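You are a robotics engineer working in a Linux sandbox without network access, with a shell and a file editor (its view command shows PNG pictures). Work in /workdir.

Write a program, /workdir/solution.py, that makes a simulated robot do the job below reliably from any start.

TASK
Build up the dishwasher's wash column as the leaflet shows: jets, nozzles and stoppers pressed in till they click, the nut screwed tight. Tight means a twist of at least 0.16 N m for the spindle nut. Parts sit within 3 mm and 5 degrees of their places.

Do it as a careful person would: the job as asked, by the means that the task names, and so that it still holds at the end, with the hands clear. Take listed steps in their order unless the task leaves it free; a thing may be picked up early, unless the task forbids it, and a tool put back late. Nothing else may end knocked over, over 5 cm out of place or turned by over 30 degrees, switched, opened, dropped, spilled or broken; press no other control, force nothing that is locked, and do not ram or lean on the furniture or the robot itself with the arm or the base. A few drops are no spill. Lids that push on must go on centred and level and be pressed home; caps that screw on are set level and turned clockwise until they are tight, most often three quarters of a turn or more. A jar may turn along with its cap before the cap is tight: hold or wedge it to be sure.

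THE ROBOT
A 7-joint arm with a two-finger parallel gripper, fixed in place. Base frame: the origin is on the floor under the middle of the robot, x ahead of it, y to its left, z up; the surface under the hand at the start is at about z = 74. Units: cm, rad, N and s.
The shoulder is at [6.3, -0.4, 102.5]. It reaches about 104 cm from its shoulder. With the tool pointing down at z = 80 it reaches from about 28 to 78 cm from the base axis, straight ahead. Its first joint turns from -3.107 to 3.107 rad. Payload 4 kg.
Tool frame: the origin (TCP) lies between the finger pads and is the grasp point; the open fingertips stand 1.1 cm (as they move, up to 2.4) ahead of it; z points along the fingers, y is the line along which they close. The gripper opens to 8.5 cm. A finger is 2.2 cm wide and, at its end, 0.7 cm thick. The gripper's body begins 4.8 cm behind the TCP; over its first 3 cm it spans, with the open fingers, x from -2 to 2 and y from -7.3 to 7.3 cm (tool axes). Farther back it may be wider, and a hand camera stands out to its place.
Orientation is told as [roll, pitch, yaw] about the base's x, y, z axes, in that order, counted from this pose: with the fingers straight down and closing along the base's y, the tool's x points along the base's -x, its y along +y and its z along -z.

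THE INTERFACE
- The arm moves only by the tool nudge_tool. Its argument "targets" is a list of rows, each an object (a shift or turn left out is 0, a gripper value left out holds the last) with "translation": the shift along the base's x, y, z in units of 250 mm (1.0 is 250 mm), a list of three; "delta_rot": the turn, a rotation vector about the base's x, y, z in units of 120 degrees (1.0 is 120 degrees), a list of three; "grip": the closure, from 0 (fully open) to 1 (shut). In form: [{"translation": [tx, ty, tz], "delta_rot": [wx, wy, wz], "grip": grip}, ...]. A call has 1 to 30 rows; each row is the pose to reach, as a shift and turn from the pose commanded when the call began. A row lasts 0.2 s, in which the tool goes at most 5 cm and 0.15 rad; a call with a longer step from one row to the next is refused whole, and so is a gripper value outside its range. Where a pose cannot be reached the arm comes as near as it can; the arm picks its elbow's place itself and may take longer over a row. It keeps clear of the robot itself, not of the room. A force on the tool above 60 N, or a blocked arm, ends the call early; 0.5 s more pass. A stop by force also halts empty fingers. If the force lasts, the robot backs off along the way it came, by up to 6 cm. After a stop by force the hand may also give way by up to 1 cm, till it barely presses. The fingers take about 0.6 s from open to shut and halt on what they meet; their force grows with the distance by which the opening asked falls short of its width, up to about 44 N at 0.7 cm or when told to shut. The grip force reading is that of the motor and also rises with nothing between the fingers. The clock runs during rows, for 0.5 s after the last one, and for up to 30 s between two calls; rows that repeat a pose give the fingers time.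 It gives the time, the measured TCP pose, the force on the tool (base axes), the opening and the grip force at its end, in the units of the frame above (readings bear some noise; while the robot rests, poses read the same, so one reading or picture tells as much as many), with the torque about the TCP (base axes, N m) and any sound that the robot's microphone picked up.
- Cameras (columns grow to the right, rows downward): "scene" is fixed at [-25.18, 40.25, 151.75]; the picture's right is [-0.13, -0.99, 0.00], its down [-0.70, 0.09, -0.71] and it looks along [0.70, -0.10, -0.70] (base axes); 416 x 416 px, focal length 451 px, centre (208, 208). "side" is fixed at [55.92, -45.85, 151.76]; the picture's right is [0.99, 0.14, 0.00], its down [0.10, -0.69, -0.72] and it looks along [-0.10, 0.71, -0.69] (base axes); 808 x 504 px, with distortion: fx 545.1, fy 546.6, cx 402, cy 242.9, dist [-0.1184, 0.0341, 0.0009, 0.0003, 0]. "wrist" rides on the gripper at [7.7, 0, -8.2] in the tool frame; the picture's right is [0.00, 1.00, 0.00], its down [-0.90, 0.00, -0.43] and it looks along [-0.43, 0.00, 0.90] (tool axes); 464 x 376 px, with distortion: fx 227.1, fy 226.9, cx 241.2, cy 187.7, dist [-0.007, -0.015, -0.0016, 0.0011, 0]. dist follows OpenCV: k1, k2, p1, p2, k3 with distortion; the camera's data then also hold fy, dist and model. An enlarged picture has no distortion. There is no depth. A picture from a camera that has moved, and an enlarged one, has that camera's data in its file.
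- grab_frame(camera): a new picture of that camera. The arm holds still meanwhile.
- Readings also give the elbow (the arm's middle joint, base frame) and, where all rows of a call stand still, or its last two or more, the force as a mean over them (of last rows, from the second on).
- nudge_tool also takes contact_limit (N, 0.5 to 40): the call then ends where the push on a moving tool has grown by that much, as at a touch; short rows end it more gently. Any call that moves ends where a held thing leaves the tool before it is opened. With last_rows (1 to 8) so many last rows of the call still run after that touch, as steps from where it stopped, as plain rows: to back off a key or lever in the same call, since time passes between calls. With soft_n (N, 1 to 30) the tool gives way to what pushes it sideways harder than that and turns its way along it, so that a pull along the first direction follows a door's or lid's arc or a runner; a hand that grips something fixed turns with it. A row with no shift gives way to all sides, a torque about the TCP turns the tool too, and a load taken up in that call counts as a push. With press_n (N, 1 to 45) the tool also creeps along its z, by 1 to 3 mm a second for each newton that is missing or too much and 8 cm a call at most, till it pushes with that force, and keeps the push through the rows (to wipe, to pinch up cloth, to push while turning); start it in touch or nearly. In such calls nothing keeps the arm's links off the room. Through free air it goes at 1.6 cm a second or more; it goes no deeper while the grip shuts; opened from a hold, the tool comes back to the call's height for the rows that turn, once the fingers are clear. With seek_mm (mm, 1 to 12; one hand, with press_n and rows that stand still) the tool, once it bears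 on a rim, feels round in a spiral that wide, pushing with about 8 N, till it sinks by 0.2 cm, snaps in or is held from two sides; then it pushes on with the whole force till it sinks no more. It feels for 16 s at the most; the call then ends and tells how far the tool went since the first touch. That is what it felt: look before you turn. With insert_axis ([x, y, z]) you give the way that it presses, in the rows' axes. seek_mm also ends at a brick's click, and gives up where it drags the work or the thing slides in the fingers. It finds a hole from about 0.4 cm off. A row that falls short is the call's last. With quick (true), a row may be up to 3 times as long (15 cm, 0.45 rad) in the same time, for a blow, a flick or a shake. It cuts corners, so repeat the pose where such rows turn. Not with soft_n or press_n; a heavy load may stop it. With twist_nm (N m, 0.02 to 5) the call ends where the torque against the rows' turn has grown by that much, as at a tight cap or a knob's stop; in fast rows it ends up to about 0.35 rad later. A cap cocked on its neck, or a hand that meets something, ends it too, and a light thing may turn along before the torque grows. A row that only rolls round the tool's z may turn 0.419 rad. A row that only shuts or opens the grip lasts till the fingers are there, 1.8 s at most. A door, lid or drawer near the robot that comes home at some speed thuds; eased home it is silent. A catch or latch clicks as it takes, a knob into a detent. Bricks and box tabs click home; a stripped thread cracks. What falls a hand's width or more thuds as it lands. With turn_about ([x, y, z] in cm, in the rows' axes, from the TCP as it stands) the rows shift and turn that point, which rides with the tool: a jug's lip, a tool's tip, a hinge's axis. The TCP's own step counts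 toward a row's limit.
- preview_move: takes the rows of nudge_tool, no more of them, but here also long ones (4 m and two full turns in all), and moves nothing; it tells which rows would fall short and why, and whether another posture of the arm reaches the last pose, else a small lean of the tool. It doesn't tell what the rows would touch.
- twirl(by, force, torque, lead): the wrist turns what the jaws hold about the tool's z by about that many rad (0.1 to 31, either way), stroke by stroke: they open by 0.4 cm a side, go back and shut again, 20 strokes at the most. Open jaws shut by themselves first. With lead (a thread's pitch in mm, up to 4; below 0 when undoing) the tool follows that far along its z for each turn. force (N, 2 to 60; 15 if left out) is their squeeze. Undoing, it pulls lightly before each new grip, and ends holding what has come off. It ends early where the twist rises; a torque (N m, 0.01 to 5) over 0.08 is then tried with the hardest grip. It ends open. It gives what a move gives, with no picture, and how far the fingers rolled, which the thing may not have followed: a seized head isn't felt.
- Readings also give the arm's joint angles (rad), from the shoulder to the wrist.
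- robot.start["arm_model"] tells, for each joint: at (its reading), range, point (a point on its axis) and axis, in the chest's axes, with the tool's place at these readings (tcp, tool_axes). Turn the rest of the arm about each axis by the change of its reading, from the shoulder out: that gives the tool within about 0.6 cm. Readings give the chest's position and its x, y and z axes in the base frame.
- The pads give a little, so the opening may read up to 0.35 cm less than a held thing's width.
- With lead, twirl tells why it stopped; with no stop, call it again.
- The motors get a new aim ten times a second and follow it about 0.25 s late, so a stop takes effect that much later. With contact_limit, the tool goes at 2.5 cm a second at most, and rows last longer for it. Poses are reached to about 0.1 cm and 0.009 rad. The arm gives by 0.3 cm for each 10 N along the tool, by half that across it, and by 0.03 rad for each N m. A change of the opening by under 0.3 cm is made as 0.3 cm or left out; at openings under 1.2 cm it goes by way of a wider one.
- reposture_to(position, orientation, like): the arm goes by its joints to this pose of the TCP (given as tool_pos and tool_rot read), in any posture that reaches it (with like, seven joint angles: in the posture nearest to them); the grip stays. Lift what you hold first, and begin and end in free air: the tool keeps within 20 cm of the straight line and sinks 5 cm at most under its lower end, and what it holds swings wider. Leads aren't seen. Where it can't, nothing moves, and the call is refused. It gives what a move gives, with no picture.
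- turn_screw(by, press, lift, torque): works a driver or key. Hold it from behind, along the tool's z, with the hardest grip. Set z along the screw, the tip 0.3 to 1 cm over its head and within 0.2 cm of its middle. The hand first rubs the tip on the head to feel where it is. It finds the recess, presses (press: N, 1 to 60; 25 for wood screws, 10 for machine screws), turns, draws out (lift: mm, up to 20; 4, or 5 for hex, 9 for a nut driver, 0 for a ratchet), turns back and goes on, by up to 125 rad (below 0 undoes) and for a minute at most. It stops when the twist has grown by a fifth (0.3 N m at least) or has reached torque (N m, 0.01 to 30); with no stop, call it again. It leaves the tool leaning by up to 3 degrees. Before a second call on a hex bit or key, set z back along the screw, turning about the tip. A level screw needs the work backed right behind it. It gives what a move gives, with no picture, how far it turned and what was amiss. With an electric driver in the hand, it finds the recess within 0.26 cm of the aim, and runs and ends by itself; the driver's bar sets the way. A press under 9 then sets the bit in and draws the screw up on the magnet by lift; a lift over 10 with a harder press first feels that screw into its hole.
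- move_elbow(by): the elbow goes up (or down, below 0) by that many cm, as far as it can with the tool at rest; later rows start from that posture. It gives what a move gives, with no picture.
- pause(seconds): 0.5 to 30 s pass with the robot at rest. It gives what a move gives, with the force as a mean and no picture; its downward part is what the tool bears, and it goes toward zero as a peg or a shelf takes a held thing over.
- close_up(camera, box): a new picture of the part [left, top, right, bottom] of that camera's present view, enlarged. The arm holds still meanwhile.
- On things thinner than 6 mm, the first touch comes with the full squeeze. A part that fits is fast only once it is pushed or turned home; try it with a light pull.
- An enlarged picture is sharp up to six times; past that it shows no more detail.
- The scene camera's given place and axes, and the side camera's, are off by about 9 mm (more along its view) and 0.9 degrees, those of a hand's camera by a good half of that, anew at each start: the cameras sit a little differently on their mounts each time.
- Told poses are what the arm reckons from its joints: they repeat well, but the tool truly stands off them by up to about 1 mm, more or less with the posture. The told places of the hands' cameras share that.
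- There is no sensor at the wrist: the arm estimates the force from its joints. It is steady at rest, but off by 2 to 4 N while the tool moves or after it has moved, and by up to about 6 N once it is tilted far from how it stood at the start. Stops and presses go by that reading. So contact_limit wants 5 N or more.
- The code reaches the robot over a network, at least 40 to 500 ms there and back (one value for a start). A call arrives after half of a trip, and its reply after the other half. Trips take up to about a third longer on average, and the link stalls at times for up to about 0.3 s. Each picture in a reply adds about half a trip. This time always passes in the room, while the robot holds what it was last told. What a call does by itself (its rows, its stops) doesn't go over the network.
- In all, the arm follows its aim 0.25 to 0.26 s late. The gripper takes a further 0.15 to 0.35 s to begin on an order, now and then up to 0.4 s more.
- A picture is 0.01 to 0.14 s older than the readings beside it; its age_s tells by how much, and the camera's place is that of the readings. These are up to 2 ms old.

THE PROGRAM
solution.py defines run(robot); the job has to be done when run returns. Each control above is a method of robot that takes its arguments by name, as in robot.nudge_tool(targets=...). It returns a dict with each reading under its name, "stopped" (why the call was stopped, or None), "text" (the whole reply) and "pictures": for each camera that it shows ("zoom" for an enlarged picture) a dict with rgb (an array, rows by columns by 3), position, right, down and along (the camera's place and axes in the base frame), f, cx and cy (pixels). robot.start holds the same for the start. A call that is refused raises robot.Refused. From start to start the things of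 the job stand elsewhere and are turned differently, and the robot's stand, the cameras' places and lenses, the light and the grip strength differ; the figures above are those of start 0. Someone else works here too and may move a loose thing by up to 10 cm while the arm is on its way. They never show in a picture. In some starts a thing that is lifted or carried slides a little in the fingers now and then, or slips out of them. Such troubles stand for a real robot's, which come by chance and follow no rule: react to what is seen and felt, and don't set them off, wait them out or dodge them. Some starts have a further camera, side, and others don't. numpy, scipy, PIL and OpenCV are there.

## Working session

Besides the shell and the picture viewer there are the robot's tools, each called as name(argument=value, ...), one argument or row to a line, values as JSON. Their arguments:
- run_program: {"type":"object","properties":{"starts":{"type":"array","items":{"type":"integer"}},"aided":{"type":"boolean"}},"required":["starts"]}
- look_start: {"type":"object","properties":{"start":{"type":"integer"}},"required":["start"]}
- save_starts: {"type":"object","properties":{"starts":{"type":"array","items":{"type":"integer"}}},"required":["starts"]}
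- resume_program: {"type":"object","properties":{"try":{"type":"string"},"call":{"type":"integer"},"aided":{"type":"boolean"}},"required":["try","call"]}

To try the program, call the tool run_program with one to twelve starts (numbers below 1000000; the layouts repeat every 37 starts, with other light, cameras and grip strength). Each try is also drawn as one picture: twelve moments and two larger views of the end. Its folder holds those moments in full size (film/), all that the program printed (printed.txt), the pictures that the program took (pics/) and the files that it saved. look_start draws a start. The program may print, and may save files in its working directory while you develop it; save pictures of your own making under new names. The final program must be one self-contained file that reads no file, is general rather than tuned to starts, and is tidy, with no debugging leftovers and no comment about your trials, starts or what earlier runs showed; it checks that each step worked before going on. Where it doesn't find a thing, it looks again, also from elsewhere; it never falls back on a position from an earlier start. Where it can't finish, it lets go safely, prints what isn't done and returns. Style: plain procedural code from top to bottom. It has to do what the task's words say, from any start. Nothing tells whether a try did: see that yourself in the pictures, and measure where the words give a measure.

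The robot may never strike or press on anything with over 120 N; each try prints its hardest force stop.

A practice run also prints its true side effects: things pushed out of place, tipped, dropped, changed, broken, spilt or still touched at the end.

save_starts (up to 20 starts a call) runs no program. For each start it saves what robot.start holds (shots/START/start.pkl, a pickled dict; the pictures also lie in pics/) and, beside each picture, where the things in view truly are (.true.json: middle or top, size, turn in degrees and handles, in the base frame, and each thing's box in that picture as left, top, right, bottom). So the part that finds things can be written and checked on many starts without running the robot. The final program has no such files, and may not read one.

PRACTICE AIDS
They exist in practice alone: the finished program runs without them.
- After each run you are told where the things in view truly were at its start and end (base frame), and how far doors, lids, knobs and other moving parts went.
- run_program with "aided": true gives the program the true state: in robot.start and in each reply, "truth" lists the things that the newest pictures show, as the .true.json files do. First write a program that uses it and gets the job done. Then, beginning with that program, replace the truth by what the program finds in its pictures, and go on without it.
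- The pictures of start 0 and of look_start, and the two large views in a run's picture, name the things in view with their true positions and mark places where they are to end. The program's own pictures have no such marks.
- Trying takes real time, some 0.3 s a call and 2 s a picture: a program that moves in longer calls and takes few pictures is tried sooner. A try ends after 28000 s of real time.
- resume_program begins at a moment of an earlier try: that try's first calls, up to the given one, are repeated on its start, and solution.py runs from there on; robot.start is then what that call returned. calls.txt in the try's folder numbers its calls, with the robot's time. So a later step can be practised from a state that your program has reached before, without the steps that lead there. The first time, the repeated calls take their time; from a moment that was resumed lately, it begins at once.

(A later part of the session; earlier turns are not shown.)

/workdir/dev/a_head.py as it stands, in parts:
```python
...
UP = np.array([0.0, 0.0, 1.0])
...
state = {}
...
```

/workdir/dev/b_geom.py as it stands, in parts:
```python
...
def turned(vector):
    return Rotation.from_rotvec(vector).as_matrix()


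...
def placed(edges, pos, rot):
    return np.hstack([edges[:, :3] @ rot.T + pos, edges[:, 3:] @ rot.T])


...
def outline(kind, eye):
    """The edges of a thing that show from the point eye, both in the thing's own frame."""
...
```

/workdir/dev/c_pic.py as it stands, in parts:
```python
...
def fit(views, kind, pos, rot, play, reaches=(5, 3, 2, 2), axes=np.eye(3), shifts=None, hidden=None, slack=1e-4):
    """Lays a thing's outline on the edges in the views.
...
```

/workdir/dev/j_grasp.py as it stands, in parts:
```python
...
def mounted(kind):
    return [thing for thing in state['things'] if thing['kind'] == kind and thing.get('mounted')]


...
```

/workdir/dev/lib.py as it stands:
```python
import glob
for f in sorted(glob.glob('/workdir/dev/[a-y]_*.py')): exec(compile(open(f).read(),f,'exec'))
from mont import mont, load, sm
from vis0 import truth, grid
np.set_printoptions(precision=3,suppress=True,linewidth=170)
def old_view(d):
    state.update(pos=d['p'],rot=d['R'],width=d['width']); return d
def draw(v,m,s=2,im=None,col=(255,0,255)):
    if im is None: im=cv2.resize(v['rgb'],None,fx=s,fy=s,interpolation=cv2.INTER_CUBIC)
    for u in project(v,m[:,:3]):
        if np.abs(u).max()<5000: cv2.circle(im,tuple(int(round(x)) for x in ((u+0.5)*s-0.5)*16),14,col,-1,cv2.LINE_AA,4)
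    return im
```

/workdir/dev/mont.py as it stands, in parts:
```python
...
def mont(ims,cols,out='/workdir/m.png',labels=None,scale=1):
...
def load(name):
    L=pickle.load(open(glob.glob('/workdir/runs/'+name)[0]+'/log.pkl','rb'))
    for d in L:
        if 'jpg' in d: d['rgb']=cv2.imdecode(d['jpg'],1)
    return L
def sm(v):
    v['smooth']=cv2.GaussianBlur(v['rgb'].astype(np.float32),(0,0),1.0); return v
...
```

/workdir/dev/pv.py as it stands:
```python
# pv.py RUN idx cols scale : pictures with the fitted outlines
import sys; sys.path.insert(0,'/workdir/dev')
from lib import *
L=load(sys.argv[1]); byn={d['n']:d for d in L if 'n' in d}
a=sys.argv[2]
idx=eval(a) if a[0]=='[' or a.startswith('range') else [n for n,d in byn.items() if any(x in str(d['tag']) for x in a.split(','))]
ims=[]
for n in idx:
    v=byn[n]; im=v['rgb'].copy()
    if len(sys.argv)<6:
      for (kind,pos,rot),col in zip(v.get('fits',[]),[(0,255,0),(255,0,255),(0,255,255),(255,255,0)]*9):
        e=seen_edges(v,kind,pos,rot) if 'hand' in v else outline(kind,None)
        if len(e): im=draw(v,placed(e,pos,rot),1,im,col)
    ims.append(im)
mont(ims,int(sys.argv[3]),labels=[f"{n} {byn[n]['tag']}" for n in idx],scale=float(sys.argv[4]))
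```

run_program(
  starts=[151,153,162,123,124,126,127,128,129,130,148,149],
)

```text
start 151: the program ran to its end; ended at 1749 s after 991 calls; force stops 0; side effects: none; picture: runs/038_start151/film.png
truly, at the start (base frame, cm): wash column middle [52.5, 29.3, 81.1], turned -42.0 degrees; filter cup middle [44.7, 47.3, 76.1], turned 165.0 degrees; filter cup middle [76.9, 26.5, 76.1], turned 152.0 degrees; drain bung middle [77.2, 16.6, 76.2], turned 139.0 degrees; slip ring middle [33.2, 30.2, 74.8], turned 3.0 degrees; slip ring middle [64.5, 8.2, 74.8], turned 93.0 degrees; spacer bush middle [34.5, 36.5, 75.2], turned -118.0 degrees; wash arm middle [31.4, 51.3, 76.5], turned 45.0 degrees; rinse arm middle [76.7, 6.0, 76.2], turned 45.0 degrees; wash jet middle [29.2, 34.4, 75.2], turned 143.0 degrees; wash jet middle [24.7, 30.6, 74.8], turned 167.0 degrees; wash jet middle [26.0, 62.9, 74.8], turned 155.0 degrees; wash jet middle [39.0, 43.8, 75.2], turned -51.0 degrees; arm stopper middle [23.8, 55.9, 75.0], turned -124.0 degrees; arm stopper middle [45.2, 55.2, 75.6], turned -45.0 degrees; rinse nozzle middle [74.8, -7.3, 74.7], turned 48.0 degrees
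truly, at the end (base frame, cm): wash column middle [52.5, 29.3, 81.1], turned -42.0 degrees; filter cup middle [57.9, 26.0, 76.5], turned 164.0 degrees; filter cup middle [48.7, 34.3, 76.5], turned 85.0 degrees; drain bung middle [49.3, 25.7, 76.6], turned -103.0 degrees; slip ring middle [52.5, 29.2, 86.4], turned -112.0 degrees; slip ring middle [52.5, 29.3, 79.4], turned 168.0 degrees; spacer bush middle [52.5, 29.3, 83.2], turned -149.0 degrees; wash arm middle [52.5, 29.3, 81.1], turned -42.0 degrees; rinse arm middle [52.5, 29.2, 85.0], turned 47.0 degrees; wash jet middle [56.4, 25.8, 81.7], turned -172.0 degrees; wash jet middle [48.7, 32.8, 81.7], turned -142.0 degrees; wash jet middle [59.9, 22.6, 81.7], turned -133.0 degrees; wash jet middle [45.1, 36.0, 81.7], turned 82.0 degrees; arm stopper middle [63.3, 19.6, 81.7], turned -142.0 degrees; arm stopper middle [41.8, 39.0, 81.7], turned -72.0 degrees; rinse nozzle middle [56.9, 34.0, 85.5], turned 145.0 degrees

start 153: the program ran to its end; ended at 2212 s after 1135 calls; force stops 0; side effects: none; picture: runs/038_start153/film.png
truly, at the start (base frame, cm): wash column middle [53.8, 29.6, 81.1], turned -44.0 degrees; filter cup middle [48.6, 69.6, 75.7], turned 154.0 degrees; filter cup middle [70.9, 21.4, 76.1], turned 50.0 degrees; drain bung middle [79.9, 19.1, 76.2], turned -45.0 degrees; slip ring middle [33.8, 32.2, 74.8], turned 48.0 degrees; slip ring middle [58.7, 7.1, 74.8], turned -45.0 degrees; spacer bush middle [41.7, 42.6, 75.2], turned -103.0 degrees; wash arm middle [28.2, 50.9, 76.4], turned 54.0 degrees; rinse arm middle [76.7, 6.0, 76.2], turned 45.0 degrees; wash jet middle [29.5, 35.7, 75.2], turned 138.0 degrees; wash jet middle [33.8, 39.6, 75.2],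 turned 117.0 degrees; wash jet middle [34.6, 44.5, 75.7], turned -45.0 degrees; wash jet middle [42.4, 48.5, 75.2], turned 104.0 degrees; arm stopper middle [23.9, 60.8, 75.0], turned -34.0 degrees; arm stopper middle [34.9, 49.9, 75.4], turned -158.0 degrees; rinse nozzle middle [60.6, -0.3, 75.2], turned 91.0 degrees
truly, at the end (base frame, cm): wash column middle [53.8, 29.6, 81.1], turned -44.0 degrees; filter cup middle [50.2, 34.7, 76.5], turned 5.0 degrees; filter cup middle [59.2, 26.2, 76.5], turned -30.0 degrees; drain bung middle [50.4, 26.2, 76.6], turned 55.0 degrees; slip ring middle [53.7, 29.5, 86.4], turned -48.0 degrees; slip ring middle [53.8, 29.6, 79.4], turned -8.0 degrees; spacer bush middle [53.8, 29.6, 83.2], turned -161.0 degrees; wash arm middle [53.8, 29.6, 81.1], turned -44.0 degrees; rinse arm middle [53.8, 29.5, 85.0], turned 46.0 degrees; wash jet middle [46.6, 36.5, 81.7], turned 81.0 degrees; wash jet middle [50.1, 33.2, 81.7], turned -121.0 degrees; wash jet middle [57.6, 26.0, 81.7], turned -57.0 degrees; wash jet middle [61.0, 22.6, 81.7], turned 89.0 degrees; arm stopper middle [43.4, 39.7, 81.7], turned -137.0 degrees; arm stopper middle [64.3, 19.5, 81.7], turned 67.0 degrees; rinse nozzle middle [44.8, 20.2, 85.6], turned -68.0 degrees

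start 162: the program ran to its end; ended at 1703 s after 1077 calls; force stops 0; side effects: none; picture: runs/038_start162/film.png
truly, at the start (base frame, cm): wash column middle [41.7, 31.3, 81.1], turned -146.0 degrees; filter cup middle [41.7, 56.6, 76.1], turned -45.0 degrees; filter cup middle [65.3, 29.7, 76.1], turned -78.0 degrees; drain bung middle [72.8, 26.2, 76.2], turned -45.0 degrees; slip ring middle [23.5, 40.4, 74.8], turned 107.0 degrees; slip ring middle [72.3, 3.0, 74.4], turned 18.0 degrees; spacer bush middle [29.7, 41.0, 75.2], turned 111.0 degrees; wash arm middle [24.4, 58.3, 76.5], turned 45.0 degrees; rinse arm middle [69.6, 13.1, 76.2], turned 45.0 degrees; wash jet middle [14.2, 55.6, 74.8], turned 88.0 degrees; wash jet middle [24.0, 48.1, 75.7], turned -45.0 degrees; wash jet middle [35.6, 55.1, 75.2], turned 62.0 degrees; wash jet middle [15.5, 65.3, 74.8], turned -17.0 degrees; arm stopper middle [30.0, 49.6, 75.4], turned 0.0 degrees; arm stopper middle [22.2, 67.4, 75.0], turned 76.0 degrees; rinse nozzle middle [53.1, 6.8, 75.1], turned 93.0 degrees
truly, at the end (base frame, cm): wash column middle [41.7, 31.3, 81.1], turned -146.0 degrees; filter cup middle [37.3, 26.8, 76.5], turned -18.0 degrees; filter cup middle [47.5, 33.9, 76.5], turned -144.0 degrees; drain bung middle [39.1, 35.3, 76.6], turned -100.0 degrees; slip ring middle [41.8, 31.3, 86.4], turned -169.0 degrees; slip ring middle [41.7, 31.3, 79.4], turned 6.0 degrees; spacer bush middle [41.7, 31.3, 83.2], turned 15.0 degrees; wash arm middle [41.7, 31.3, 81.1], turned 34.0 degrees; rinse arm middle [41.8, 31.4, 85.0], turned 124.0 degrees; wash jet middle [33.5, 25.7, 81.7], turned 57.0 degrees; wash jet middle [37.4, 28.4, 81.7], turned -46.0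 degrees; wash jet middle [50.0, 36.9, 81.7], turned -56.0 degrees; wash jet middle [46.0, 34.2, 81.7], turned -57.0 degrees; arm stopper middle [53.8, 39.4, 81.7], turned -91.0 degrees; arm stopper middle [29.7, 23.2, 81.7], turned 15.0 degrees; rinse nozzle middle [45.4, 26.0, 85.6], turned -2.0 degrees

start 123: the program ran to its end; ended at 1527 s after 921 calls; force stops 0; side effects: none; picture: runs/038_start123/film.png
truly, at the start (base frame, cm): wash column middle [58.7, 30.5, 81.1], turned -43.0 degrees; filter cup middle [49.3, 47.3, 76.1], turned -82.0 degrees; filter cup middle [94.9, 26.3, 75.7], turned -5.0 degrees; drain bung middle [83.4, 22.7, 76.2], turned -45.0 degrees; slip ring middle [36.7, 35.9, 74.8], turned 36.0 degrees; slip ring middle [62.3, 7.2, 74.8], turned -125.0 degrees; spacer bush middle [43.8, 44.6, 75.2], turned -45.0 degrees; wash arm middle [35.0, 54.8, 76.5], turned 45.0 degrees; rinse arm middle [80.3, 9.6, 76.2], turned 45.0 degrees; wash jet middle [37.1, 41.8, 75.2], turned -98.0 degrees; wash jet middle [31.6, 37.8, 75.2], turned 146.0 degrees; wash jet middle [26.1, 59.2, 74.8], turned 61.0 degrees; wash jet middle [29.6, 64.4, 74.8], turned 159.0 degrees; arm stopper middle [44.4, 57.3, 75.5], turned -68.0 degrees; arm stopper middle [42.1, 48.8, 75.4], turned 123.0 degrees; rinse nozzle middle [74.5, 9.0, 75.1], turned 140.0 degrees
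truly, at the end (base frame, cm): wash column middle [58.7, 30.5, 81.1], turned -43.0 degrees; filter cup middle [64.2, 27.1, 76.5], turned -111.0 degrees; filter cup middle [55.0, 35.5, 76.5], turned -35.0 degrees; drain bung middle [55.5, 27.0, 76.6], turned 27.0 degrees; slip ring middle [58.8, 30.5, 79.4], turned -62.0 degrees; slip ring middle [58.7, 30.4, 86.4], turned -115.0 degrees; spacer bush middle [58.8, 30.5, 83.2], turned -93.0 degrees; wash arm middle [58.8, 30.5, 81.1], turned -42.0 degrees; rinse arm middle [58.8, 30.5, 85.0], turned 48.0 degrees; wash jet middle [54.9, 34.0, 81.7], turned -106.0 degrees; wash jet middle [51.3, 37.2, 81.7], turned -177.0 degrees; wash jet middle [62.6, 27.0, 81.7], turned -120.0 degrees; wash jet middle [66.2, 23.8, 81.7], turned -134.0 degrees; arm stopper middle [69.5, 20.8, 81.7], turned 163.0 degrees; arm stopper middle [48.0, 40.2, 81.7], turned 37.0 degrees; rinse nozzle middle [67.5, 40.1, 85.6], turned -165.0 degrees

start 124: the program ran to its end; ended at 1509 s after 930 calls; force stops 0; side effects: none; picture: runs/038_start124/film.png
truly, at the start (base frame, cm): wash column middle [51.3, 25.8, 81.1], turned -45.0 degrees; filter cup middle [40.2, 41.4, 76.1], turned -17.0 degrees; filter cup middle [71.4, 19.8, 76.1], turned -45.0 degrees; drain bung middle [76.6, 16.7, 76.2], turned -57.0 degrees; slip ring middle [29.0, 29.7, 74.8], turned -45.0 degrees; slip ring middle [54.6, 1.6, 74.8], turned 93.0 degrees; spacer bush middle [37.6, 24.0, 74.8], turned -119.0 degrees; wash arm middle [27.9, 47.7, 76.5], turned 45.0 degrees; rinse arm middle [73.2, 2.5, 76.2], turned 45.0 degrees; wash jet middle [25.9, 31.7, 75.2], turned 55.0 degrees; wash jet middle [15.6, 42.1, 75.1], turned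 107.0 degrees; wash jet middle [23.5, 59.0, 74.8], turned 122.0 degrees; wash jet middle [24.7, 53.1, 74.8], turned 109.0 degrees; arm stopper middle [19.8, 56.1, 75.0], turned -45.0 degrees; arm stopper middle [44.5, 51.6, 75.4], turned -118.0 degrees; rinse nozzle middle [64.5, -1.6, 75.1], turned -147.0 degrees
truly, at the end (base frame, cm): wash column middle [51.3, 25.8, 81.1], turned -45.0 degrees; filter cup middle [56.5, 22.3, 76.5], turned 53.0 degrees; filter cup middle [47.7, 31.1, 76.5], turned -72.0 degrees; drain bung middle [47.9, 22.6, 76.6], turned 41.0 degrees; slip ring middle [51.3, 25.8, 86.4], turned -45.0 degrees; slip ring middle [51.2, 25.8, 79.4], turned -131.0 degrees; spacer bush middle [51.3, 25.8, 83.2], turned -105.0 degrees; wash arm middle [51.2, 25.8, 81.1], turned 135.0 degrees; rinse arm middle [51.3, 25.8, 85.0], turned 45.0 degrees; wash jet middle [58.2, 18.7, 81.7], turned -68.0 degrees; wash jet middle [54.9, 22.1, 81.7], turned -101.0 degrees; wash jet middle [44.2, 32.9, 81.7], turned 62.0 degrees; wash jet middle [47.6, 29.5, 81.7], turned -176.0 degrees; arm stopper middle [61.4, 15.5, 81.7], turned 45.0 degrees; arm stopper middle [41.0, 36.1, 81.7], turned 76.0 degrees; rinse nozzle middle [46.7, 21.2, 85.6], turned 101.0 degrees

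start 126: the program ran to its end; ended at 2047 s after 1156 calls; force stops 0; side effects: none; picture: runs/038_start126/film.png
truly, at the start (base frame, cm): wash column middle [41.9, 23.6, 81.1], turned 120.0 degrees; filter cup middle [41.7, 51.5, 76.1], turned -55.0 degrees; filter cup middle [63.6, 21.8, 76.1], turned -120.0 degrees; drain bung middle [67.9, 15.7, 76.2], turned 173.0 degrees; slip ring middle [25.4, 33.2, 74.8], turned -45.0 degrees; slip ring middle [51.6, 7.1, 74.8], turned -45.0 degrees; spacer bush middle [30.7, 36.1, 75.2], turned 43.0 degrees; wash arm middle [24.4, 51.3, 76.5], turned 45.0 degrees; rinse arm middle [69.6, 6.0, 76.2], turned 45.0 degrees; wash jet middle [23.1, 35.2, 75.2], turned -88.0 degrees; wash jet middle [12.9, 36.8, 74.8], turned 65.0 degrees; wash jet middle [16.0, 56.4, 74.8], turned 87.0 degrees; wash jet middle [32.4, 44.6, 75.2], turned 75.0 degrees; arm stopper middle [34.6, 51.6, 75.6], turned -45.0 degrees; arm stopper middle [27.6, 62.4, 75.0], turned -115.0 degrees; rinse nozzle middle [52.4, 0.3, 75.2], turned 77.0 degrees
truly, at the end (base frame, cm): wash column middle [41.9, 23.6, 81.1], turned 120.0 degrees; filter cup middle [37.8, 28.3, 76.5], turned 45.0 degrees; filter cup middle [44.1, 17.5, 76.5], turned 68.0 degrees; drain bung middle [46.0, 26.0, 76.6], turned 69.0 degrees; slip ring middle [41.8, 23.6, 86.4], turned -140.0 degrees; slip ring middle [41.9, 23.6, 79.4], turned -53.0 degrees; spacer bush middle [41.8, 23.6, 83.2], turned -163.0 degrees; wash arm middle [41.9, 23.6, 81.1], turned 121.0 degrees; rinse arm middle [41.9, 23.6, 85.0], turned 30.0 degrees; wash jet middle [44.5, 19.1, 81.7], turned 152.0 degrees; wash jet middle [39.2, 28.1, 81.7], turned -155.0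 degrees; wash jet middle [36.7, 32.2, 81.7], turned -154.0 degrees; wash jet middle [47.0, 15.0, 81.7], turned -134.0 degrees; arm stopper middle [34.4, 36.0, 81.7], turned -24.0 degrees; arm stopper middle [49.3, 11.1, 81.7], turned 149.0 degrees; rinse nozzle middle [36.2, 20.4, 85.6], turned -78.0 degrees

start 127: the program ran to its end; ended at 1069 s after 625 calls; force stops 0; side effects: wash jet0 is still touched; picture: runs/038_start127/film.png
truly, at the start (base frame, cm): wash column middle [45.8, 33.4, 81.1], turned -48.0 degrees; filter cup middle [37.5, 56.1, 76.1], turned -172.0 degrees; filter cup middle [63.9, 27.4, 76.1], turned 140.0 degrees; drain bung middle [71.1, 25.8, 76.2], turned 51.0 degrees; slip ring middle [22.5, 38.6, 74.8], turned 144.0 degrees; slip ring middle [51.6, 14.1, 74.8], turned -45.0 degrees; spacer bush middle [33.2, 48.1, 75.2], turned -45.0 degrees; wash arm middle [24.4, 58.3, 76.5], turned 45.0 degrees; rinse arm middle [69.7, 13.1, 76.2], turned 45.0 degrees; wash jet middle [14.4, 41.1, 74.8], turned 135.0 degrees; wash jet middle [19.8, 48.0, 75.2], turned -163.0 degrees; wash jet middle [19.7, 71.0, 74.8], turned 96.0 degrees; wash jet middle [31.9, 52.2, 75.2], turned -128.0 degrees; arm stopper middle [36.7, 63.6, 75.5], turned 45.0 degrees; arm stopper middle [20.7, 64.8, 75.0], turned 17.0 degrees; rinse nozzle middle [58.6, 6.9, 75.1], turned 59.0 degrees
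truly, at the end (base frame, cm): wash column middle [45.8, 33.4, 81.1], turned -48.0 degrees; filter cup middle [50.8, 29.6, 76.5], turned 41.0 degrees; filter cup middle [42.6, 38.8, 76.5], turned 83.0 degrees; drain bung middle [42.2, 30.3, 76.6], turned 179.0 degrees; slip ring middle [22.5, 38.6, 74.8], turned 144.0 degrees; slip ring middle [45.7, 33.4, 79.4], turned 23.0 degrees; spacer bush middle [33.2, 48.1, 75.2], turned -45.0 degrees; wash arm middle [45.7, 33.4, 81.1], turned 14.0 degrees; rinse arm middle [69.7, 13.1, 76.2], turned 45.0 degrees; wash jet middle [49.2, 23.6, 102.2], turned -134.0 degrees; wash jet middle [19.7, 48.5, 75.2], turned 107.0 degrees; wash jet middle [19.7, 71.0, 74.8], turned 96.0 degrees; wash jet middle [32.1, 51.8, 75.2], turned -63.0 degrees; arm stopper middle [31.6, 30.0, 81.7], turned 113.0 degrees; arm stopper middle [59.8, 36.7, 81.7], turned 25.0 degrees; rinse nozzle middle [58.9, 7.2, 75.1], turned 50.0 degrees
^^^^^^^^^^^^^^^
  File "solution.py", line 1966, in g
    if after: after(r, *a, **k)
              ~~~~~^^^^^^^^^^^^
  File "solution.py", line 1977, in _act
    if state['calls'] > state.get('limit', 9999): state['limit'] = 99999; raise KeyError('too many calls')
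                                                                          ^^^^^^^^^^^^^^^^^^^^^^^^^^^^^^^^
KeyError: 'too many calls'

start 128: the program ran to its end; ended at 1846 s after 931 calls; force stops 0; side effects: none; picture: runs/038_start128/film.png
truly, at the start (base frame, cm): wash column middle [39.2, 33.6, 81.1], turned 15.0 degrees; filter cup middle [34.2, 54.2, 76.1], turned -158.0 degrees; filter cup middle [57.1, 28.9, 76.1], turned 45.0 degrees; drain bung middle [66.7, 23.2, 76.2], turned -67.0 degrees; slip ring middle [21.6, 48.5, 74.8], turned -134.0 degrees; slip ring middle [44.5, 14.2, 74.8], turned -45.0 degrees; spacer bush middle [25.7, 43.7, 75.2], turned -177.0 degrees; wash arm middle [17.3, 58.3, 76.5], turned 45.0 degrees; rinse arm middle [62.6, 13.1, 76.2], turned 45.0 degrees; wash jet middle [15.2, 42.2, 75.2], turned -135.0 degrees; wash jet middle [7.0, 55.3, 74.8], turned 174.0 degrees; wash jet middle [19.6, 54.5, 75.2], turned -118.0 degrees; wash jet middle [15.8, 67.5, 74.8], turned 76.0 degrees; arm stopper middle [22.1, 57.5, 75.4], turned -141.0 degrees; arm stopper middle [21.6, 70.0, 75.0], turned -153.0 degrees; rinse nozzle middle [42.3, 10.8, 75.1], turned 45.0 degrees
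truly, at the end (base frame, cm): wash column middle [39.2, 33.6, 81.1], turned 15.0 degrees; filter cup middle [44.9, 36.5, 76.5], turned 134.0 degrees; filter cup middle [32.9, 33.3, 76.5], turned -55.0 degrees; drain bung middle [40.3, 29.1, 76.6], turned -3.0 degrees; slip ring middle [39.2, 33.6, 79.4], turned 132.0 degrees; slip ring middle [39.2, 33.6, 86.4], turned -15.0 degrees; spacer bush middle [39.2, 33.6, 83.2], turned 62.0 degrees; wash arm middle [39.2, 33.6, 81.1], turned 15.0 degrees; rinse arm middle [39.1, 33.6, 85.0], turned 105.0 degrees; wash jet middle [48.9, 36.2, 81.7], turned 167.0 degrees; wash jet middle [34.2, 32.3, 81.7], turned -36.0 degrees; wash jet middle [29.6, 31.0, 81.8], turned 104.0 degrees; wash jet middle [44.3, 35.0, 81.7], turned -100.0 degrees; arm stopper middle [53.2, 37.4, 81.7], turned 119.0 degrees; arm stopper middle [25.2, 29.9, 81.7], turned 35.0 degrees; rinse nozzle middle [40.8, 27.3, 85.6], turned 148.0 degrees

start 129: the program ran to its end; ended at 1677 s after 969 calls; force stops 0; side effects: none; picture: runs/038_start129/film.png
truly, at the start (base frame, cm): wash column middle [47.2, 38.4, 81.1], turned -50.0 degrees; filter cup middle [39.1, 51.3, 76.1], turned -152.0 degrees; filter cup middle [66.5, 30.6, 76.1], turned -123.0 degrees; drain bung middle [75.1, 25.3, 76.2], turned -173.0 degrees; slip ring middle [25.4, 40.3, 74.8], turned -45.0 degrees; slip ring middle [52.7, 15.4, 74.8], turned 71.0 degrees; spacer bush middle [32.4, 36.6, 74.8], turned -145.0 degrees; wash arm middle [24.4, 58.3, 76.5], turned 45.0 degrees; rinse arm middle [74.7, 13.0, 76.0], turned 45.0 degrees; wash jet middle [12.1, 40.9, 74.8], turned 114.0 degrees; wash jet middle [16.2, 37.1, 74.8], turned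 -53.0 degrees; wash jet middle [40.2, 60.0, 75.2], turned -105.0 degrees; wash jet middle [18.4, 62.3, 74.8], turned 54.0 degrees; arm stopper middle [19.5, 67.6, 75.0], turned 172.0 degrees; arm stopper middle [37.5, 57.0, 75.4], turned -60.0 degrees; rinse nozzle middle [74.2, 4.2, 74.7], turned -155.0 degrees
truly, at the end (base frame, cm): wash column middle [47.2, 38.4, 81.1], turned -50.0 degrees; filter cup middle [44.1, 43.9, 76.5], turned -60.0 degrees; filter cup middle [52.1, 34.5, 76.5], turned -179.0 degrees; drain bung middle [43.7, 35.3, 76.6], turned 142.0 degrees; slip ring middle [47.2, 38.4, 86.4], turned -28.0 degrees; slip ring middle [47.2, 38.4, 79.4], turned 81.0 degrees; spacer bush middle [47.3, 38.4, 83.2], turned 43.0 degrees; wash arm middle [47.2, 38.4, 81.1], turned 130.0 degrees; rinse arm middle [47.2, 38.4, 85.0], turned 40.0 degrees; wash jet middle [43.9, 42.4, 81.7], turned -128.0 degrees; wash jet middle [40.8, 46.1, 81.7], turned 22.0 degrees; wash jet middle [53.6, 30.7, 81.7], turned -150.0 degrees; wash jet middle [50.6, 34.4, 81.7], turned -153.0 degrees; arm stopper middle [38.0, 49.6, 81.7], turned 126.0 degrees; arm stopper middle [56.5, 27.3, 81.7], turned -152.0 degrees; rinse nozzle middle [37.3, 30.0, 85.6], turned 124.0 degrees

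start 130: the program ran to its end; ended at 1856 s after 1201 calls; force stops 0; side effects: none; picture: runs/038_start130/film.png
truly, at the start (base frame, cm): wash column middle [49.5, -23.0, 81.1], turned -90.0 degrees; filter cup middle [57.5, -5.1, 76.1], turned 161.0 degrees; filter cup middle [59.5, -41.5, 76.1], turned -90.0 degrees; drain bung middle [56.5, -47.2, 76.2], turned -58.0 degrees; slip ring middle [36.5, -4.5, 74.8], turned -90.0 degrees; slip ring middle [33.5, -41.2, 74.8], turned 39.0 degrees; spacer bush middle [39.2, -21.2, 74.8], turned 135.0 degrees; wash arm middle [48.5, 9.0, 76.5], turned 0.0 degrees; rinse arm middle [48.5, -55.0, 76.2], turned 0.0 degrees; wash jet middle [45.6, 16.7, 74.8], turned -120.0 degrees; wash jet middle [33.0, 2.4, 75.2], turned -140.0 degrees; wash jet middle [60.6, -0.7, 75.2], turned 138.0 degrees; wash jet middle [58.5, 17.4, 74.8], turned 175.0 degrees; arm stopper middle [52.4, -1.5, 75.4], turned -86.0 degrees; arm stopper middle [62.0, 4.4, 75.4], turned 49.0 degrees; rinse nozzle middle [30.0, -50.1, 74.7], turned -175.0 degrees
truly, at the end (base frame, cm): wash column middle [49.5, -23.0, 81.1], turned -90.0 degrees; filter cup middle [50.8, -29.3, 76.5], turned -14.0 degrees; filter cup middle [50.8, -16.8, 76.5], turned 17.0 degrees; drain bung middle [44.9, -23.0, 76.6], turned -135.0 degrees; slip ring middle [49.5, -23.0, 86.4], turned -78.0 degrees; slip ring middle [49.4, -23.0, 79.4], turned -6.0 degrees; spacer bush middle [49.5, -23.0, 83.2], turned 55.0 degrees; wash arm middle [49.5, -23.1, 81.1], turned -90.0 degrees; rinse arm middle [49.5, -23.0, 85.0], turned -180.0 degrees; wash jet middle [49.5, -28.3, 81.7], turned 96.0 degrees; wash jet middle [49.4, -13.1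, 81.7], turned 23.0 degrees; wash jet middle [49.5, -33.1, 81.7], turned -142.0 degrees; wash jet middle [49.5, -17.9, 81.7], turned 154.0 degrees; arm stopper middle [49.5, -37.6, 81.7], turned 144.0 degrees; arm stopper middle [49.4, -8.6, 81.7], turned -51.0 degrees; rinse nozzle middle [62.5, -22.9, 85.6], turned -155.0 degrees

start 148: the program ran to its end; ended at 1671 s after 953 calls; force stops 0; side effects: none; picture: runs/038_start148/film.png
truly, at the start (base frame, cm): wash column middle [47.8, 27.4, 81.1], turned -149.0 degrees; filter cup middle [43.0, 50.9, 76.1], turned -135.0 degrees; filter cup middle [68.7, 26.2, 76.1], turned 156.0 degrees; drain bung middle [72.8, 19.1, 76.2], turned -45.0 degrees; slip ring middle [25.4, 33.2, 74.8], turned -45.0 degrees; slip ring middle [55.4, 9.6, 74.8], turned 82.0 degrees; spacer bush middle [31.7, 37.2, 75.2], turned 13.0 degrees; wash arm middle [24.4, 51.3, 76.5], turned 45.0 degrees; rinse arm middle [78.0, 14.7, 76.2], turned -142.0 degrees; wash jet middle [12.6, 46.7, 74.8], turned 125.0 degrees; wash jet middle [19.1, 35.5, 75.2], turned 27.0 degrees; wash jet middle [27.6, 44.6, 75.7], turned -45.0 degrees; wash jet middle [18.4, 52.6, 74.8], turned -125.0 degrees; arm stopper middle [36.3, 49.1, 75.4], turned 53.0 degrees; arm stopper middle [38.2, 55.2, 75.6], turned -45.0 degrees; rinse nozzle middle [63.4, 0.0, 75.1], turned 143.0 degrees
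truly, at the end (base frame, cm): wash column middle [47.8, 27.4, 81.1], turned -149.0 degrees; filter cup middle [53.8, 29.6, 76.5], turned -96.0 degrees; filter cup middle [43.1, 23.2, 76.5], turned 100.0 degrees; drain bung middle [45.3, 31.5, 76.6], turned 144.0 degrees; slip ring middle [47.8, 27.4, 86.4], turned 45.0 degrees; slip ring middle [47.8, 27.4, 79.4], turned 79.0 degrees; spacer bush middle [47.8, 27.5, 83.2], turned -92.0 degrees; wash arm middle [47.8, 27.4, 81.1], turned 31.0 degrees; rinse arm middle [47.7, 27.4, 85.0], turned -59.0 degrees; wash jet middle [52.2, 30.1, 81.7], turned -69.0 degrees; wash jet middle [43.3, 24.7, 81.7], turned 36.0 degrees; wash jet middle [56.4, 32.6, 81.7], turned -149.0 degrees; wash jet middle [39.2, 22.3, 81.7], turned -51.0 degrees; arm stopper middle [35.4, 19.9, 81.7], turned -51.0 degrees; arm stopper middle [60.2, 34.9, 81.7], turned -134.0 degrees; rinse nozzle middle [54.4, 16.3, 85.6], turned -30.0 degrees

start 149: the program ran to its end; ended at 1996 s after 1152 calls; force stops 0; side effects: none; picture: runs/038_start149/film.png
truly, at the start (base frame, cm): wash column middle [47.3, 18.8, 81.1], turned -126.0 degrees; filter cup middle [48.5, 47.7, 76.1], turned 86.0 degrees; filter cup middle [74.7, 20.6, 76.1], turned 180.0 degrees; drain bung middle [74.1, 10.7, 76.2], turned -72.0 degrees; slip ring middle [29.0, 29.7, 74.8], turned -45.0 degrees; slip ring middle [61.4, 5.1, 74.8], turned 122.0 degrees; spacer bush middle [31.6, 35.0, 75.2], turned -93.0 degrees; wash arm middle [27.9, 47.7, 76.5], turned 45.0 degrees; rinse arm middle [78.1, 2.8, 76.1], turned -136.0 degrees; wash jet middle [21.4, 32.1, 75.2], turned 23.0 degrees; wash jet middle [19.3, 28.7, 74.8], turned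 170.0 degrees; wash jet middle [26.4, 60.9, 74.8], turned 163.0 degrees; wash jet middle [30.1, 57.3, 74.8], turned -27.0 degrees; arm stopper middle [38.2, 48.1, 75.6], turned -45.0 degrees; arm stopper middle [39.2, 53.0, 75.4], turned -35.0 degrees; rinse nozzle middle [60.3, -3.8, 75.1], turned 139.0 degrees
truly, at the end (base frame, cm): wash column middle [47.3, 18.8, 81.1], turned -126.0 degrees; filter cup middle [51.9, 23.1, 76.5], turned -33.0 degrees; filter cup middle [44.7, 13.1, 76.5], turned -71.0 degrees; drain bung middle [43.5, 21.7, 76.6], turned -48.0 degrees; slip ring middle [47.3, 18.8, 86.4], turned 158.0 degrees; slip ring middle [47.4, 18.9, 79.4], turned -160.0 degrees; spacer bush middle [47.3, 18.9, 83.2], turned -147.0 degrees; wash arm middle [47.4, 18.9, 81.1], turned 54.0 degrees; rinse arm middle [47.3, 18.8, 85.0], turned -36.0 degrees; wash jet middle [41.5, 10.8, 81.7], turned -46.0 degrees; wash jet middle [50.4, 23.1, 81.7], turned 134.0 degrees; wash jet middle [53.3, 27.0, 81.7], turned -171.0 degrees; wash jet middle [44.3, 14.7, 81.7], turned -53.0 degrees; arm stopper middle [55.9, 30.6, 81.7], turned -67.0 degrees; arm stopper middle [38.8, 7.2, 81.7], turned -28.0 degrees; rinse nozzle middle [36.8, 26.5, 85.5], turned 151.0 degrees
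```

```bash
cd /workdir/dev; for d in ../runs/038*; do echo $d $(tail -1 $d/out.txt | cut -c1-100) $(grep -c SETBACK $d/out.txt) $(grep -c "press False" $d/out.txt); done; python3 t49.py '038*'; awk '/MOUNT jet/{f=1} f' ../runs/038_start127/out.txt | cut -c1-220 | head -70
```

```text
../runs/038_start123 1525 919 DONE 3 0
../runs/038_start124 1508 928 DONE 4 2
../runs/038_start126 2045 1154 DONE 11 1
../runs/038_start127 13 1
../runs/038_start128 1843 929 DONE 0 2
../runs/038_start129 1675 967 DONE 3 4
../runs/038_start130 1855 1199 DONE 5 4
../runs/038_start148 1669 951 DONE 2 3
../runs/038_start149 1994 1150 DONE 5 1
../runs/038_start151 1747 989 DONE 7 2
../runs/038_start153 2208 1133 DONE 5 2
../runs/038_start162 1702 1075 DONE 11 3
bung stops 4/12 seeks 3 ahead,aside,radial [-0.19  0.03 -0.11] [0.11 0.07 0.16] 
cup stops 2/24 seeks 1 ahead,aside,radial [0. 0. 0.] [0. 0. 0.] [0.3, 0.32]
ring stops 14/23 seeks 3 ahead,aside,radial [-0.05 -0.01 -0.04] [0.02 0.06 0.02] 
wash arm stops 7/12 seeks 7 ahead,aside,radial [ 0.01  0.04 -0.04] [0.11 0.06 0.05] 
bush stops 11/11 seeks 8 ahead,aside,radial [-0.12 -0.03 -0.12] [0.06 0.07 0.06] 
rinse arm stops 11/11 seeks 7 ahead,aside,radial [-0.08 -0.   -0.05] [0.03 0.08 0.06] 
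nut stops 11/11 seeks 1 ahead,aside,radial [0. 0. 0.] [0. 0. 0.] 
  624 362 MOUNT jet
  624 362   > search
  624 362   plan jet seat [14.39 41.06 74.37] tilt 90 lean -5 85 head 146 w 1.60 3.00 cost 1.23 0.63 short 0 SWING 60
  624 362   > swing
  628 364     arm wash arm share 0.72 d [ 0.01 -0.03  0.  ] dyaw -0.38 off -1.09 #117
  653 375     arm wash arm share 0.80 d [-0.01 -0.01 -0.  ] dyaw -0.71 off 59.25 #118
  653 375   > search
  653 375   plan jet seat [14.39 41.06 74.37] tilt 90 lean -5 85 head 146 w 1.60 3.00 cost 1.23 0.42 short 0 
  665 380     fit refit_loose jet share 0.89 d [0.08 0.19 0.  ] turn [ 0. -0.  0.] #119
  673 384    rise 0.09
  675 387     held d [ 0.29  0.   -0.06] y -0.00 -0 [0.22, 0.91] #120
  678 388    taken w 1.57 held [-0.96  0.    1.84] lean 85 [0.72, 0.22, 0.91] #120
  678 388   seat [10.  0.  0.] lean 85 head 76 short 0.19
  689 393     held d [-0.04  0.    0.05] y 0.00 0 [0.94, 0.94] #121
  689 394     arm wash arm share 0.49 d [-0.04 -0.01  0.  ] dyaw 3.73 off 62.98 #122
  694 397     arm wash arm share 0.46 d [-0.08  0.13  0.02] dyaw -1.25 off 58.00 #123
  694 397 !! SETBACK in sight_hole the wash arm has turned [ 49.29  22.86 103.59] w 1.57 [-0.021, 0.569, -0.056, 1.449, -0.77, 1.48, 2.086] #124
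  694 397   > regain
  696 398   seat [10.  0.  0.] lean 85 head 66 short 0.19
  700 401     held d [-0.04  0.    0.05] y 0.00 0 [0.95, 0.95] #124
  700 402     arm wash arm share 0.74 d [-0.01 -0.    0.  ] dyaw 5.37 off 63.37 #125
  707 405    .slide_in 6 p [55.34, 34.22, 82.95] F [1.7, -3.6, -1.5] w 1.57 30.00 stop stopped in row 7: the force on the tool changed by 
  708 406     bear 82.53 [55.28 34.18 82.52] [0.1, -4.3, 0.7]
  711 407     bear 82.45 [55.98 34.32 82.43] [3.9, -1.7, 3.0]
  714 410     held d [-0.04  0.    0.05] y 0.00 0 [0.94, 0.94] #126
  714 411     arm wash arm share 0.64 d [-0.04 -0.01 -0.  ] dyaw 0.56 off 63.93 #127
  720 413    .slide_in 6 p [55.24, 34.35, 82.9] F [1.3, -2.2, -0.3] w 1.57 29.90 stop stopped in row 8: the force on the tool changed by 
  721 414     bear 82.49 [55.19 34.25 82.47] [0.9, -2.5, 3.4]
  724 415     bear 82.46 [55.94 34.42 82.43] [3.7, -2.7, 3.6]
  727 418     held d [-0.04  0.    0.05] y 0.00 0 [0.94, 0.94] #128
  727 419     arm wash arm share 0.67 d [-0.02 -0.    0.  ] dyaw 0.11 off 64.04 #129
  734 422    .slide_in 6 p [55.22, 34.56, 82.9] F [1.6, -2.0, 0.1] w 1.57 29.80 stop stopped in row 8: the force on the tool changed by 
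  735 423     bear 82.50 [55.16 34.52 82.47] [0.8, -2.1, 3.7]
  738 424     bear 82.46 [55.9  34.67 82.43] [4.6, -2.5, 4.9]
  741 427     held d [-0.03  0.    0.04] y 0.00 0 [0.95, 0.95] #130
  741 428     arm wash arm share 0.65 d [-0.02 -0.    0.  ] dyaw 0.76 off 64.80 #131
  749 432    .slide_in 6 p [55.28, 34.29, 82.9] F [1.6, -2.7, 0.2] w 1.57 29.50 stop stopped in row 7: the force on the tool changed by 
  750 433     bear 82.51 [55.23 34.24 82.49] [0.9, -3.0, 2.6]
  754 434     bear 82.43 [56.   34.44 82.41] [5.0, -2.3, 2.8]
  757 437     held d [-0.04  0.    0.05] y 0.00 0 [0.94, 0.94] #132
  757 438     arm wash arm share 0.54 d [-0.01 -0.    0.  ] dyaw 0.26 off 65.07 #133
  762 441     arm wash arm share 0.82 d [-0.03  0.27  0.03] dyaw -3.09 off 61.71 #134
  762 441 !! SETBACK in sight_hole the wash arm has turned [ 44.94  22.34 103.61] w 1.57 [-0.127, 0.284, -0.122, 1.915, -0.942, 1.107, 2.023] #135
  762 441   > regain
  765 442   seat [10.  0.  0.] lean 85 head 76 short 0.19
  769 445     held d [-0.03  0.    0.05] y 0.00 0 [0.94, 0.94] #135
  769 446     arm wash arm share 0.52 d [-0.01 -0.   -0.  ] dyaw -1.36 off 60.35 #136
  774 449     arm wash arm share 0.90 d [-0.16  0.23  0.03] dyaw 0.25 off 61.96 #137
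  774 449 !! SETBACK in sight_hole the wash arm has turned [ 49.3   22.93 103.59] w 1.57 [-0.04, 0.565, -0.089, 1.456, -0.761, 1.459, 2.073] #138
  774 449   > regain
  777 450   > park
  796 461   identify jet [52.31 14.36 74.9 ] share 0.93 [52.34 14.38 74.82] [0.95 0.3  0.01] #139
  796 461   > search
  796 461   plan jet seat [52.34 14.38 74.77] tilt 90 lean -5 85 head 0 w 1.60 3.00 cost 0.85 0.41 short 0 
  800 464     fit refit_loose jet share 0.93 d [-0.11 -0.03  0.03] turn [-0.  0. -0.] #140
  807 467    rise 0.11
  809 470     held d [0.25 0.   0.05] y 0.00 0 [0.22, 0.92] #141
  812 471    taken w 1.57 held [-0.89  0.    1.78] lean 85 [0.94, 0.22, 0.92] #141
  812 471   seat [10.  0.  0.] lean 85 head 76 short 0.27
  823 476     held d [-0.02  0.    0.03] y 0.00 0 [0.94, 0.94] #142
  823 477     arm wash arm share 0.52 d [-0.03 -0.01  0.  ] dyaw 3.15 off 65.11 #143
  828 480     arm wash arm share 0.90 d [-0.15  0.25  0.03] dyaw -0.05 off 61.92 #144
  828 480 !! SETBACK in sight_hole the wash arm has turned [ 49.35  22.93 103.58] w 1.57 [0.096, 0.564, 0.134, 1.459, -0.852, 1.534, 2.147] #145
  828 480   > regain
  831 481   seat [10.  0.  0.] lean 85 head 76 short 0.27
  835 484     held d [-0.02  0.    0.03] y 0.00 0 [0.94, 0.94] #145
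  835 485     arm wash arm share 0.48 d [-0.04 -0.01  0.  ] dyaw 3.38 off 65.30 #146
  840 488     arm wash arm share 0.90 d [-0.16  0.26  0.03] dyaw 0.02 off 61.94 #147
  840 488 !! SETBACK in sight_hole the wash arm has turned [ 49.31  22.93 103.53] w 1.57 [0.105, 0.564, 0.148, 1.459, -0.855, 1.539, 2.152] #148
  840 488   > regain
```

```bash
cd /workdir/dev; python3 pv.py 038_start127 "[122,123,125,127,129,134,143,144,146]" 3 0.95
```

```text
(no output)
```

View /workdir/m.png

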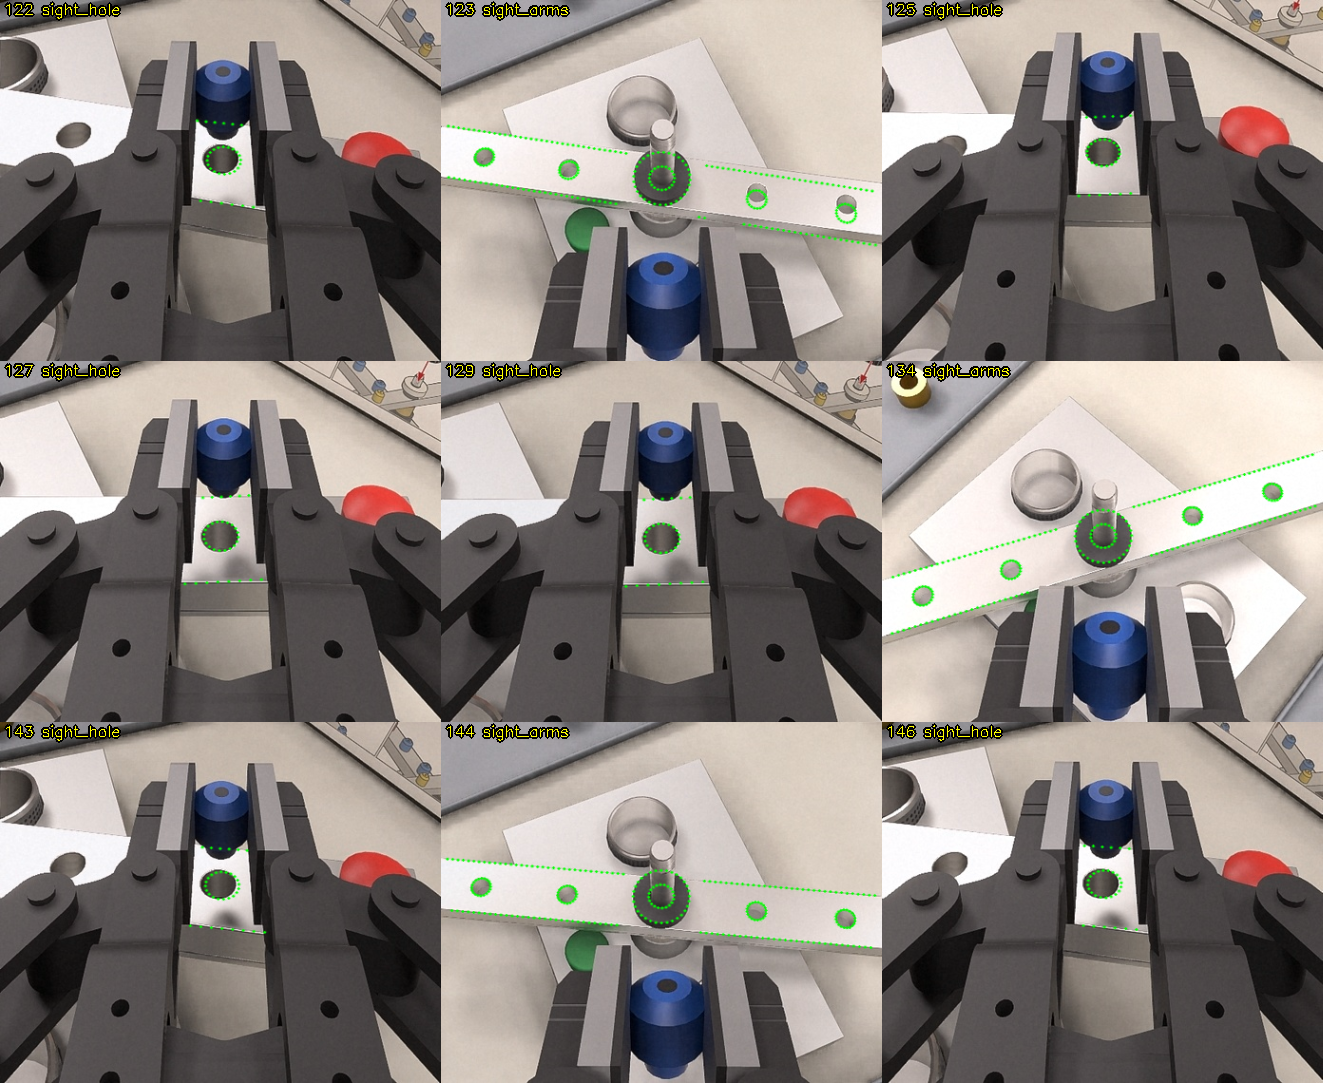

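```bash
cd /workdir/dev; cat > t60.py <<'E'
from lib import *
L=load('038_start127'); S=[d for d in L if d.get('tag')=='state'][-1]
state.update(S['state']); byn={d['n']:d for d in L if 'n' in d}
col=state['column']; print(col['pos'],state['camera error'])
arm=mounted('wash arm')[0]; print(arm['pos'])
ims=[]
for n in (117,118,123,134,144,122):
    v=sm(byn[n]); k,p,r=v['fits'][0]
    im=draw(v,placed(outline('column',None),col['pos'],col['rot']),2)
    im=draw(v,placed(outline(k,None),arm['pos'],turned(np.radians(-48+62)*UP)),2,im,(0,200,0))
    f=fit([v],'column',col['pos'],col['rot'],[0.5,0.5,0.01,1e-3,1e-3,1e-3],(9,7,5,3,2)); print(n,v['pos'],v['rot'][:,2],f[0]-col['pos'],f[2])
    ims.append(im)
mont(ims,3,scale=0.6)
E
python3 t60.py; grep -n "cal \|fit sits" ../runs/038_start127/out.txt | cut -c1-150 | head -30
```

```text
[45.741 33.4   76.574] [-0.111 -0.045 -1.226  0.002 -0.006 -0.002]
[45.741 33.4   80.974]
117 [ 45.96   33.805 118.036] [-0.33  -0.275 -0.903] [ 0.037 -0.037 -0.001] 0.6585981
118 [ 46.079  33.611 118.158] [-0.411 -0.118 -0.904] [ 0.058 -0.051 -0.001] 0.752953
123 [ 49.699  21.441 115.926] [-0.135  0.368 -0.92 ] [-0.135  0.322 -0.   ] 0.64798784
134 [ 44.682  20.862 115.945] [ 0.027  0.392 -0.919] [ 0.02   0.355 -0.   ] 0.72732544
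144 [ 49.736  21.456 115.914] [-0.132  0.373 -0.918] [-0.132  0.321 -0.   ] 0.66449004
122 [59.15  26.117 93.723] [-0.326  0.792 -0.516] [-0.497  0.668  0.001] 0.8496696
3:  106  75 cal True [-0.11 -0.04 -1.23  0.   -0.01 -0.  ] [45.74 33.4  76.57]
30:  293 175     fit sits bung share 0.97 d [-0.03 -0.08 -0.04] turn [ 1. -0.  0.] #77
31:  293 175     fit sits bung share 0.97 d [-0.03 -0.08 -0.04] turn [ 1. -0.  0.] #77
32:  293 175     fit sits bung share 0.67 d [-0.03 -0.01 -0.76] turn [ 2. -0. -0.] #77
33:  293 175     fit sits bung share 0.97 d [-0.03 -0.06 -0.98] turn [ 1. -0. -0.] #77
50:  354 211     fit sits cup share 0.64 d [-0.06  0.01  0.23] turn [ 0.  2. -0.] #86
51:  354 211     fit sits cup share 0.68 d [ 0.06 -0.06  0.26] turn [-2. -1. -0.] #86
52:  354 211     fit sits cup share 0.35 d [ 0.1  -0.01 -0.17] turn [-1. -2. -0.] #86
53:  354 211     fit sits cup share 0.53 d [ 0.14 -0.05 -0.31] turn [-0.  1.  0.] #86
64:  392 234     fit sits cup share 0.71 d [ 0.02 -0.11  0.21] turn [-2. -0. -0.] #91
65:  392 234     fit sits cup share 0.71 d [ 0.01 -0.05  0.13] turn [1. 0. 0.] #91
66:  392 234     fit sits cup share 0.42 d [ 0.05  0.1  -0.45] turn [ 3. -1. -0.] #91
67:  392 234     fit sits cup share 0.46 d [ 0.    0.14 -0.29] turn [0. 0. 0.] #91
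81:  439 258     fit sits ring share 0.74 d [-0.04 -0.1   0.04] turn [ 0. -0. -0.] #96
82:  439 258     fit sits ring share 0.73 d [-0.04 -0.1   0.05] turn [-0. -0. -0.] #96
96:  486 282     fit sits wash arm share 0.81 d [-0.09  0.04  0.06] turn [-1.  0.  0.] #101
97:  486 282     fit sits wash arm share 0.81 d [-0.09  0.04  0.06] turn [-1.  0.  0.] #101
118:  554 321     fit sits stopper share 0.92 d [-0.07  0.02  0.11] turn [-0. -1. -0.] #110
119:  554 321     fit sits stopper share 0.92 d [-0.07  0.02  0.11] turn [-0. -1. -0.] #110
```

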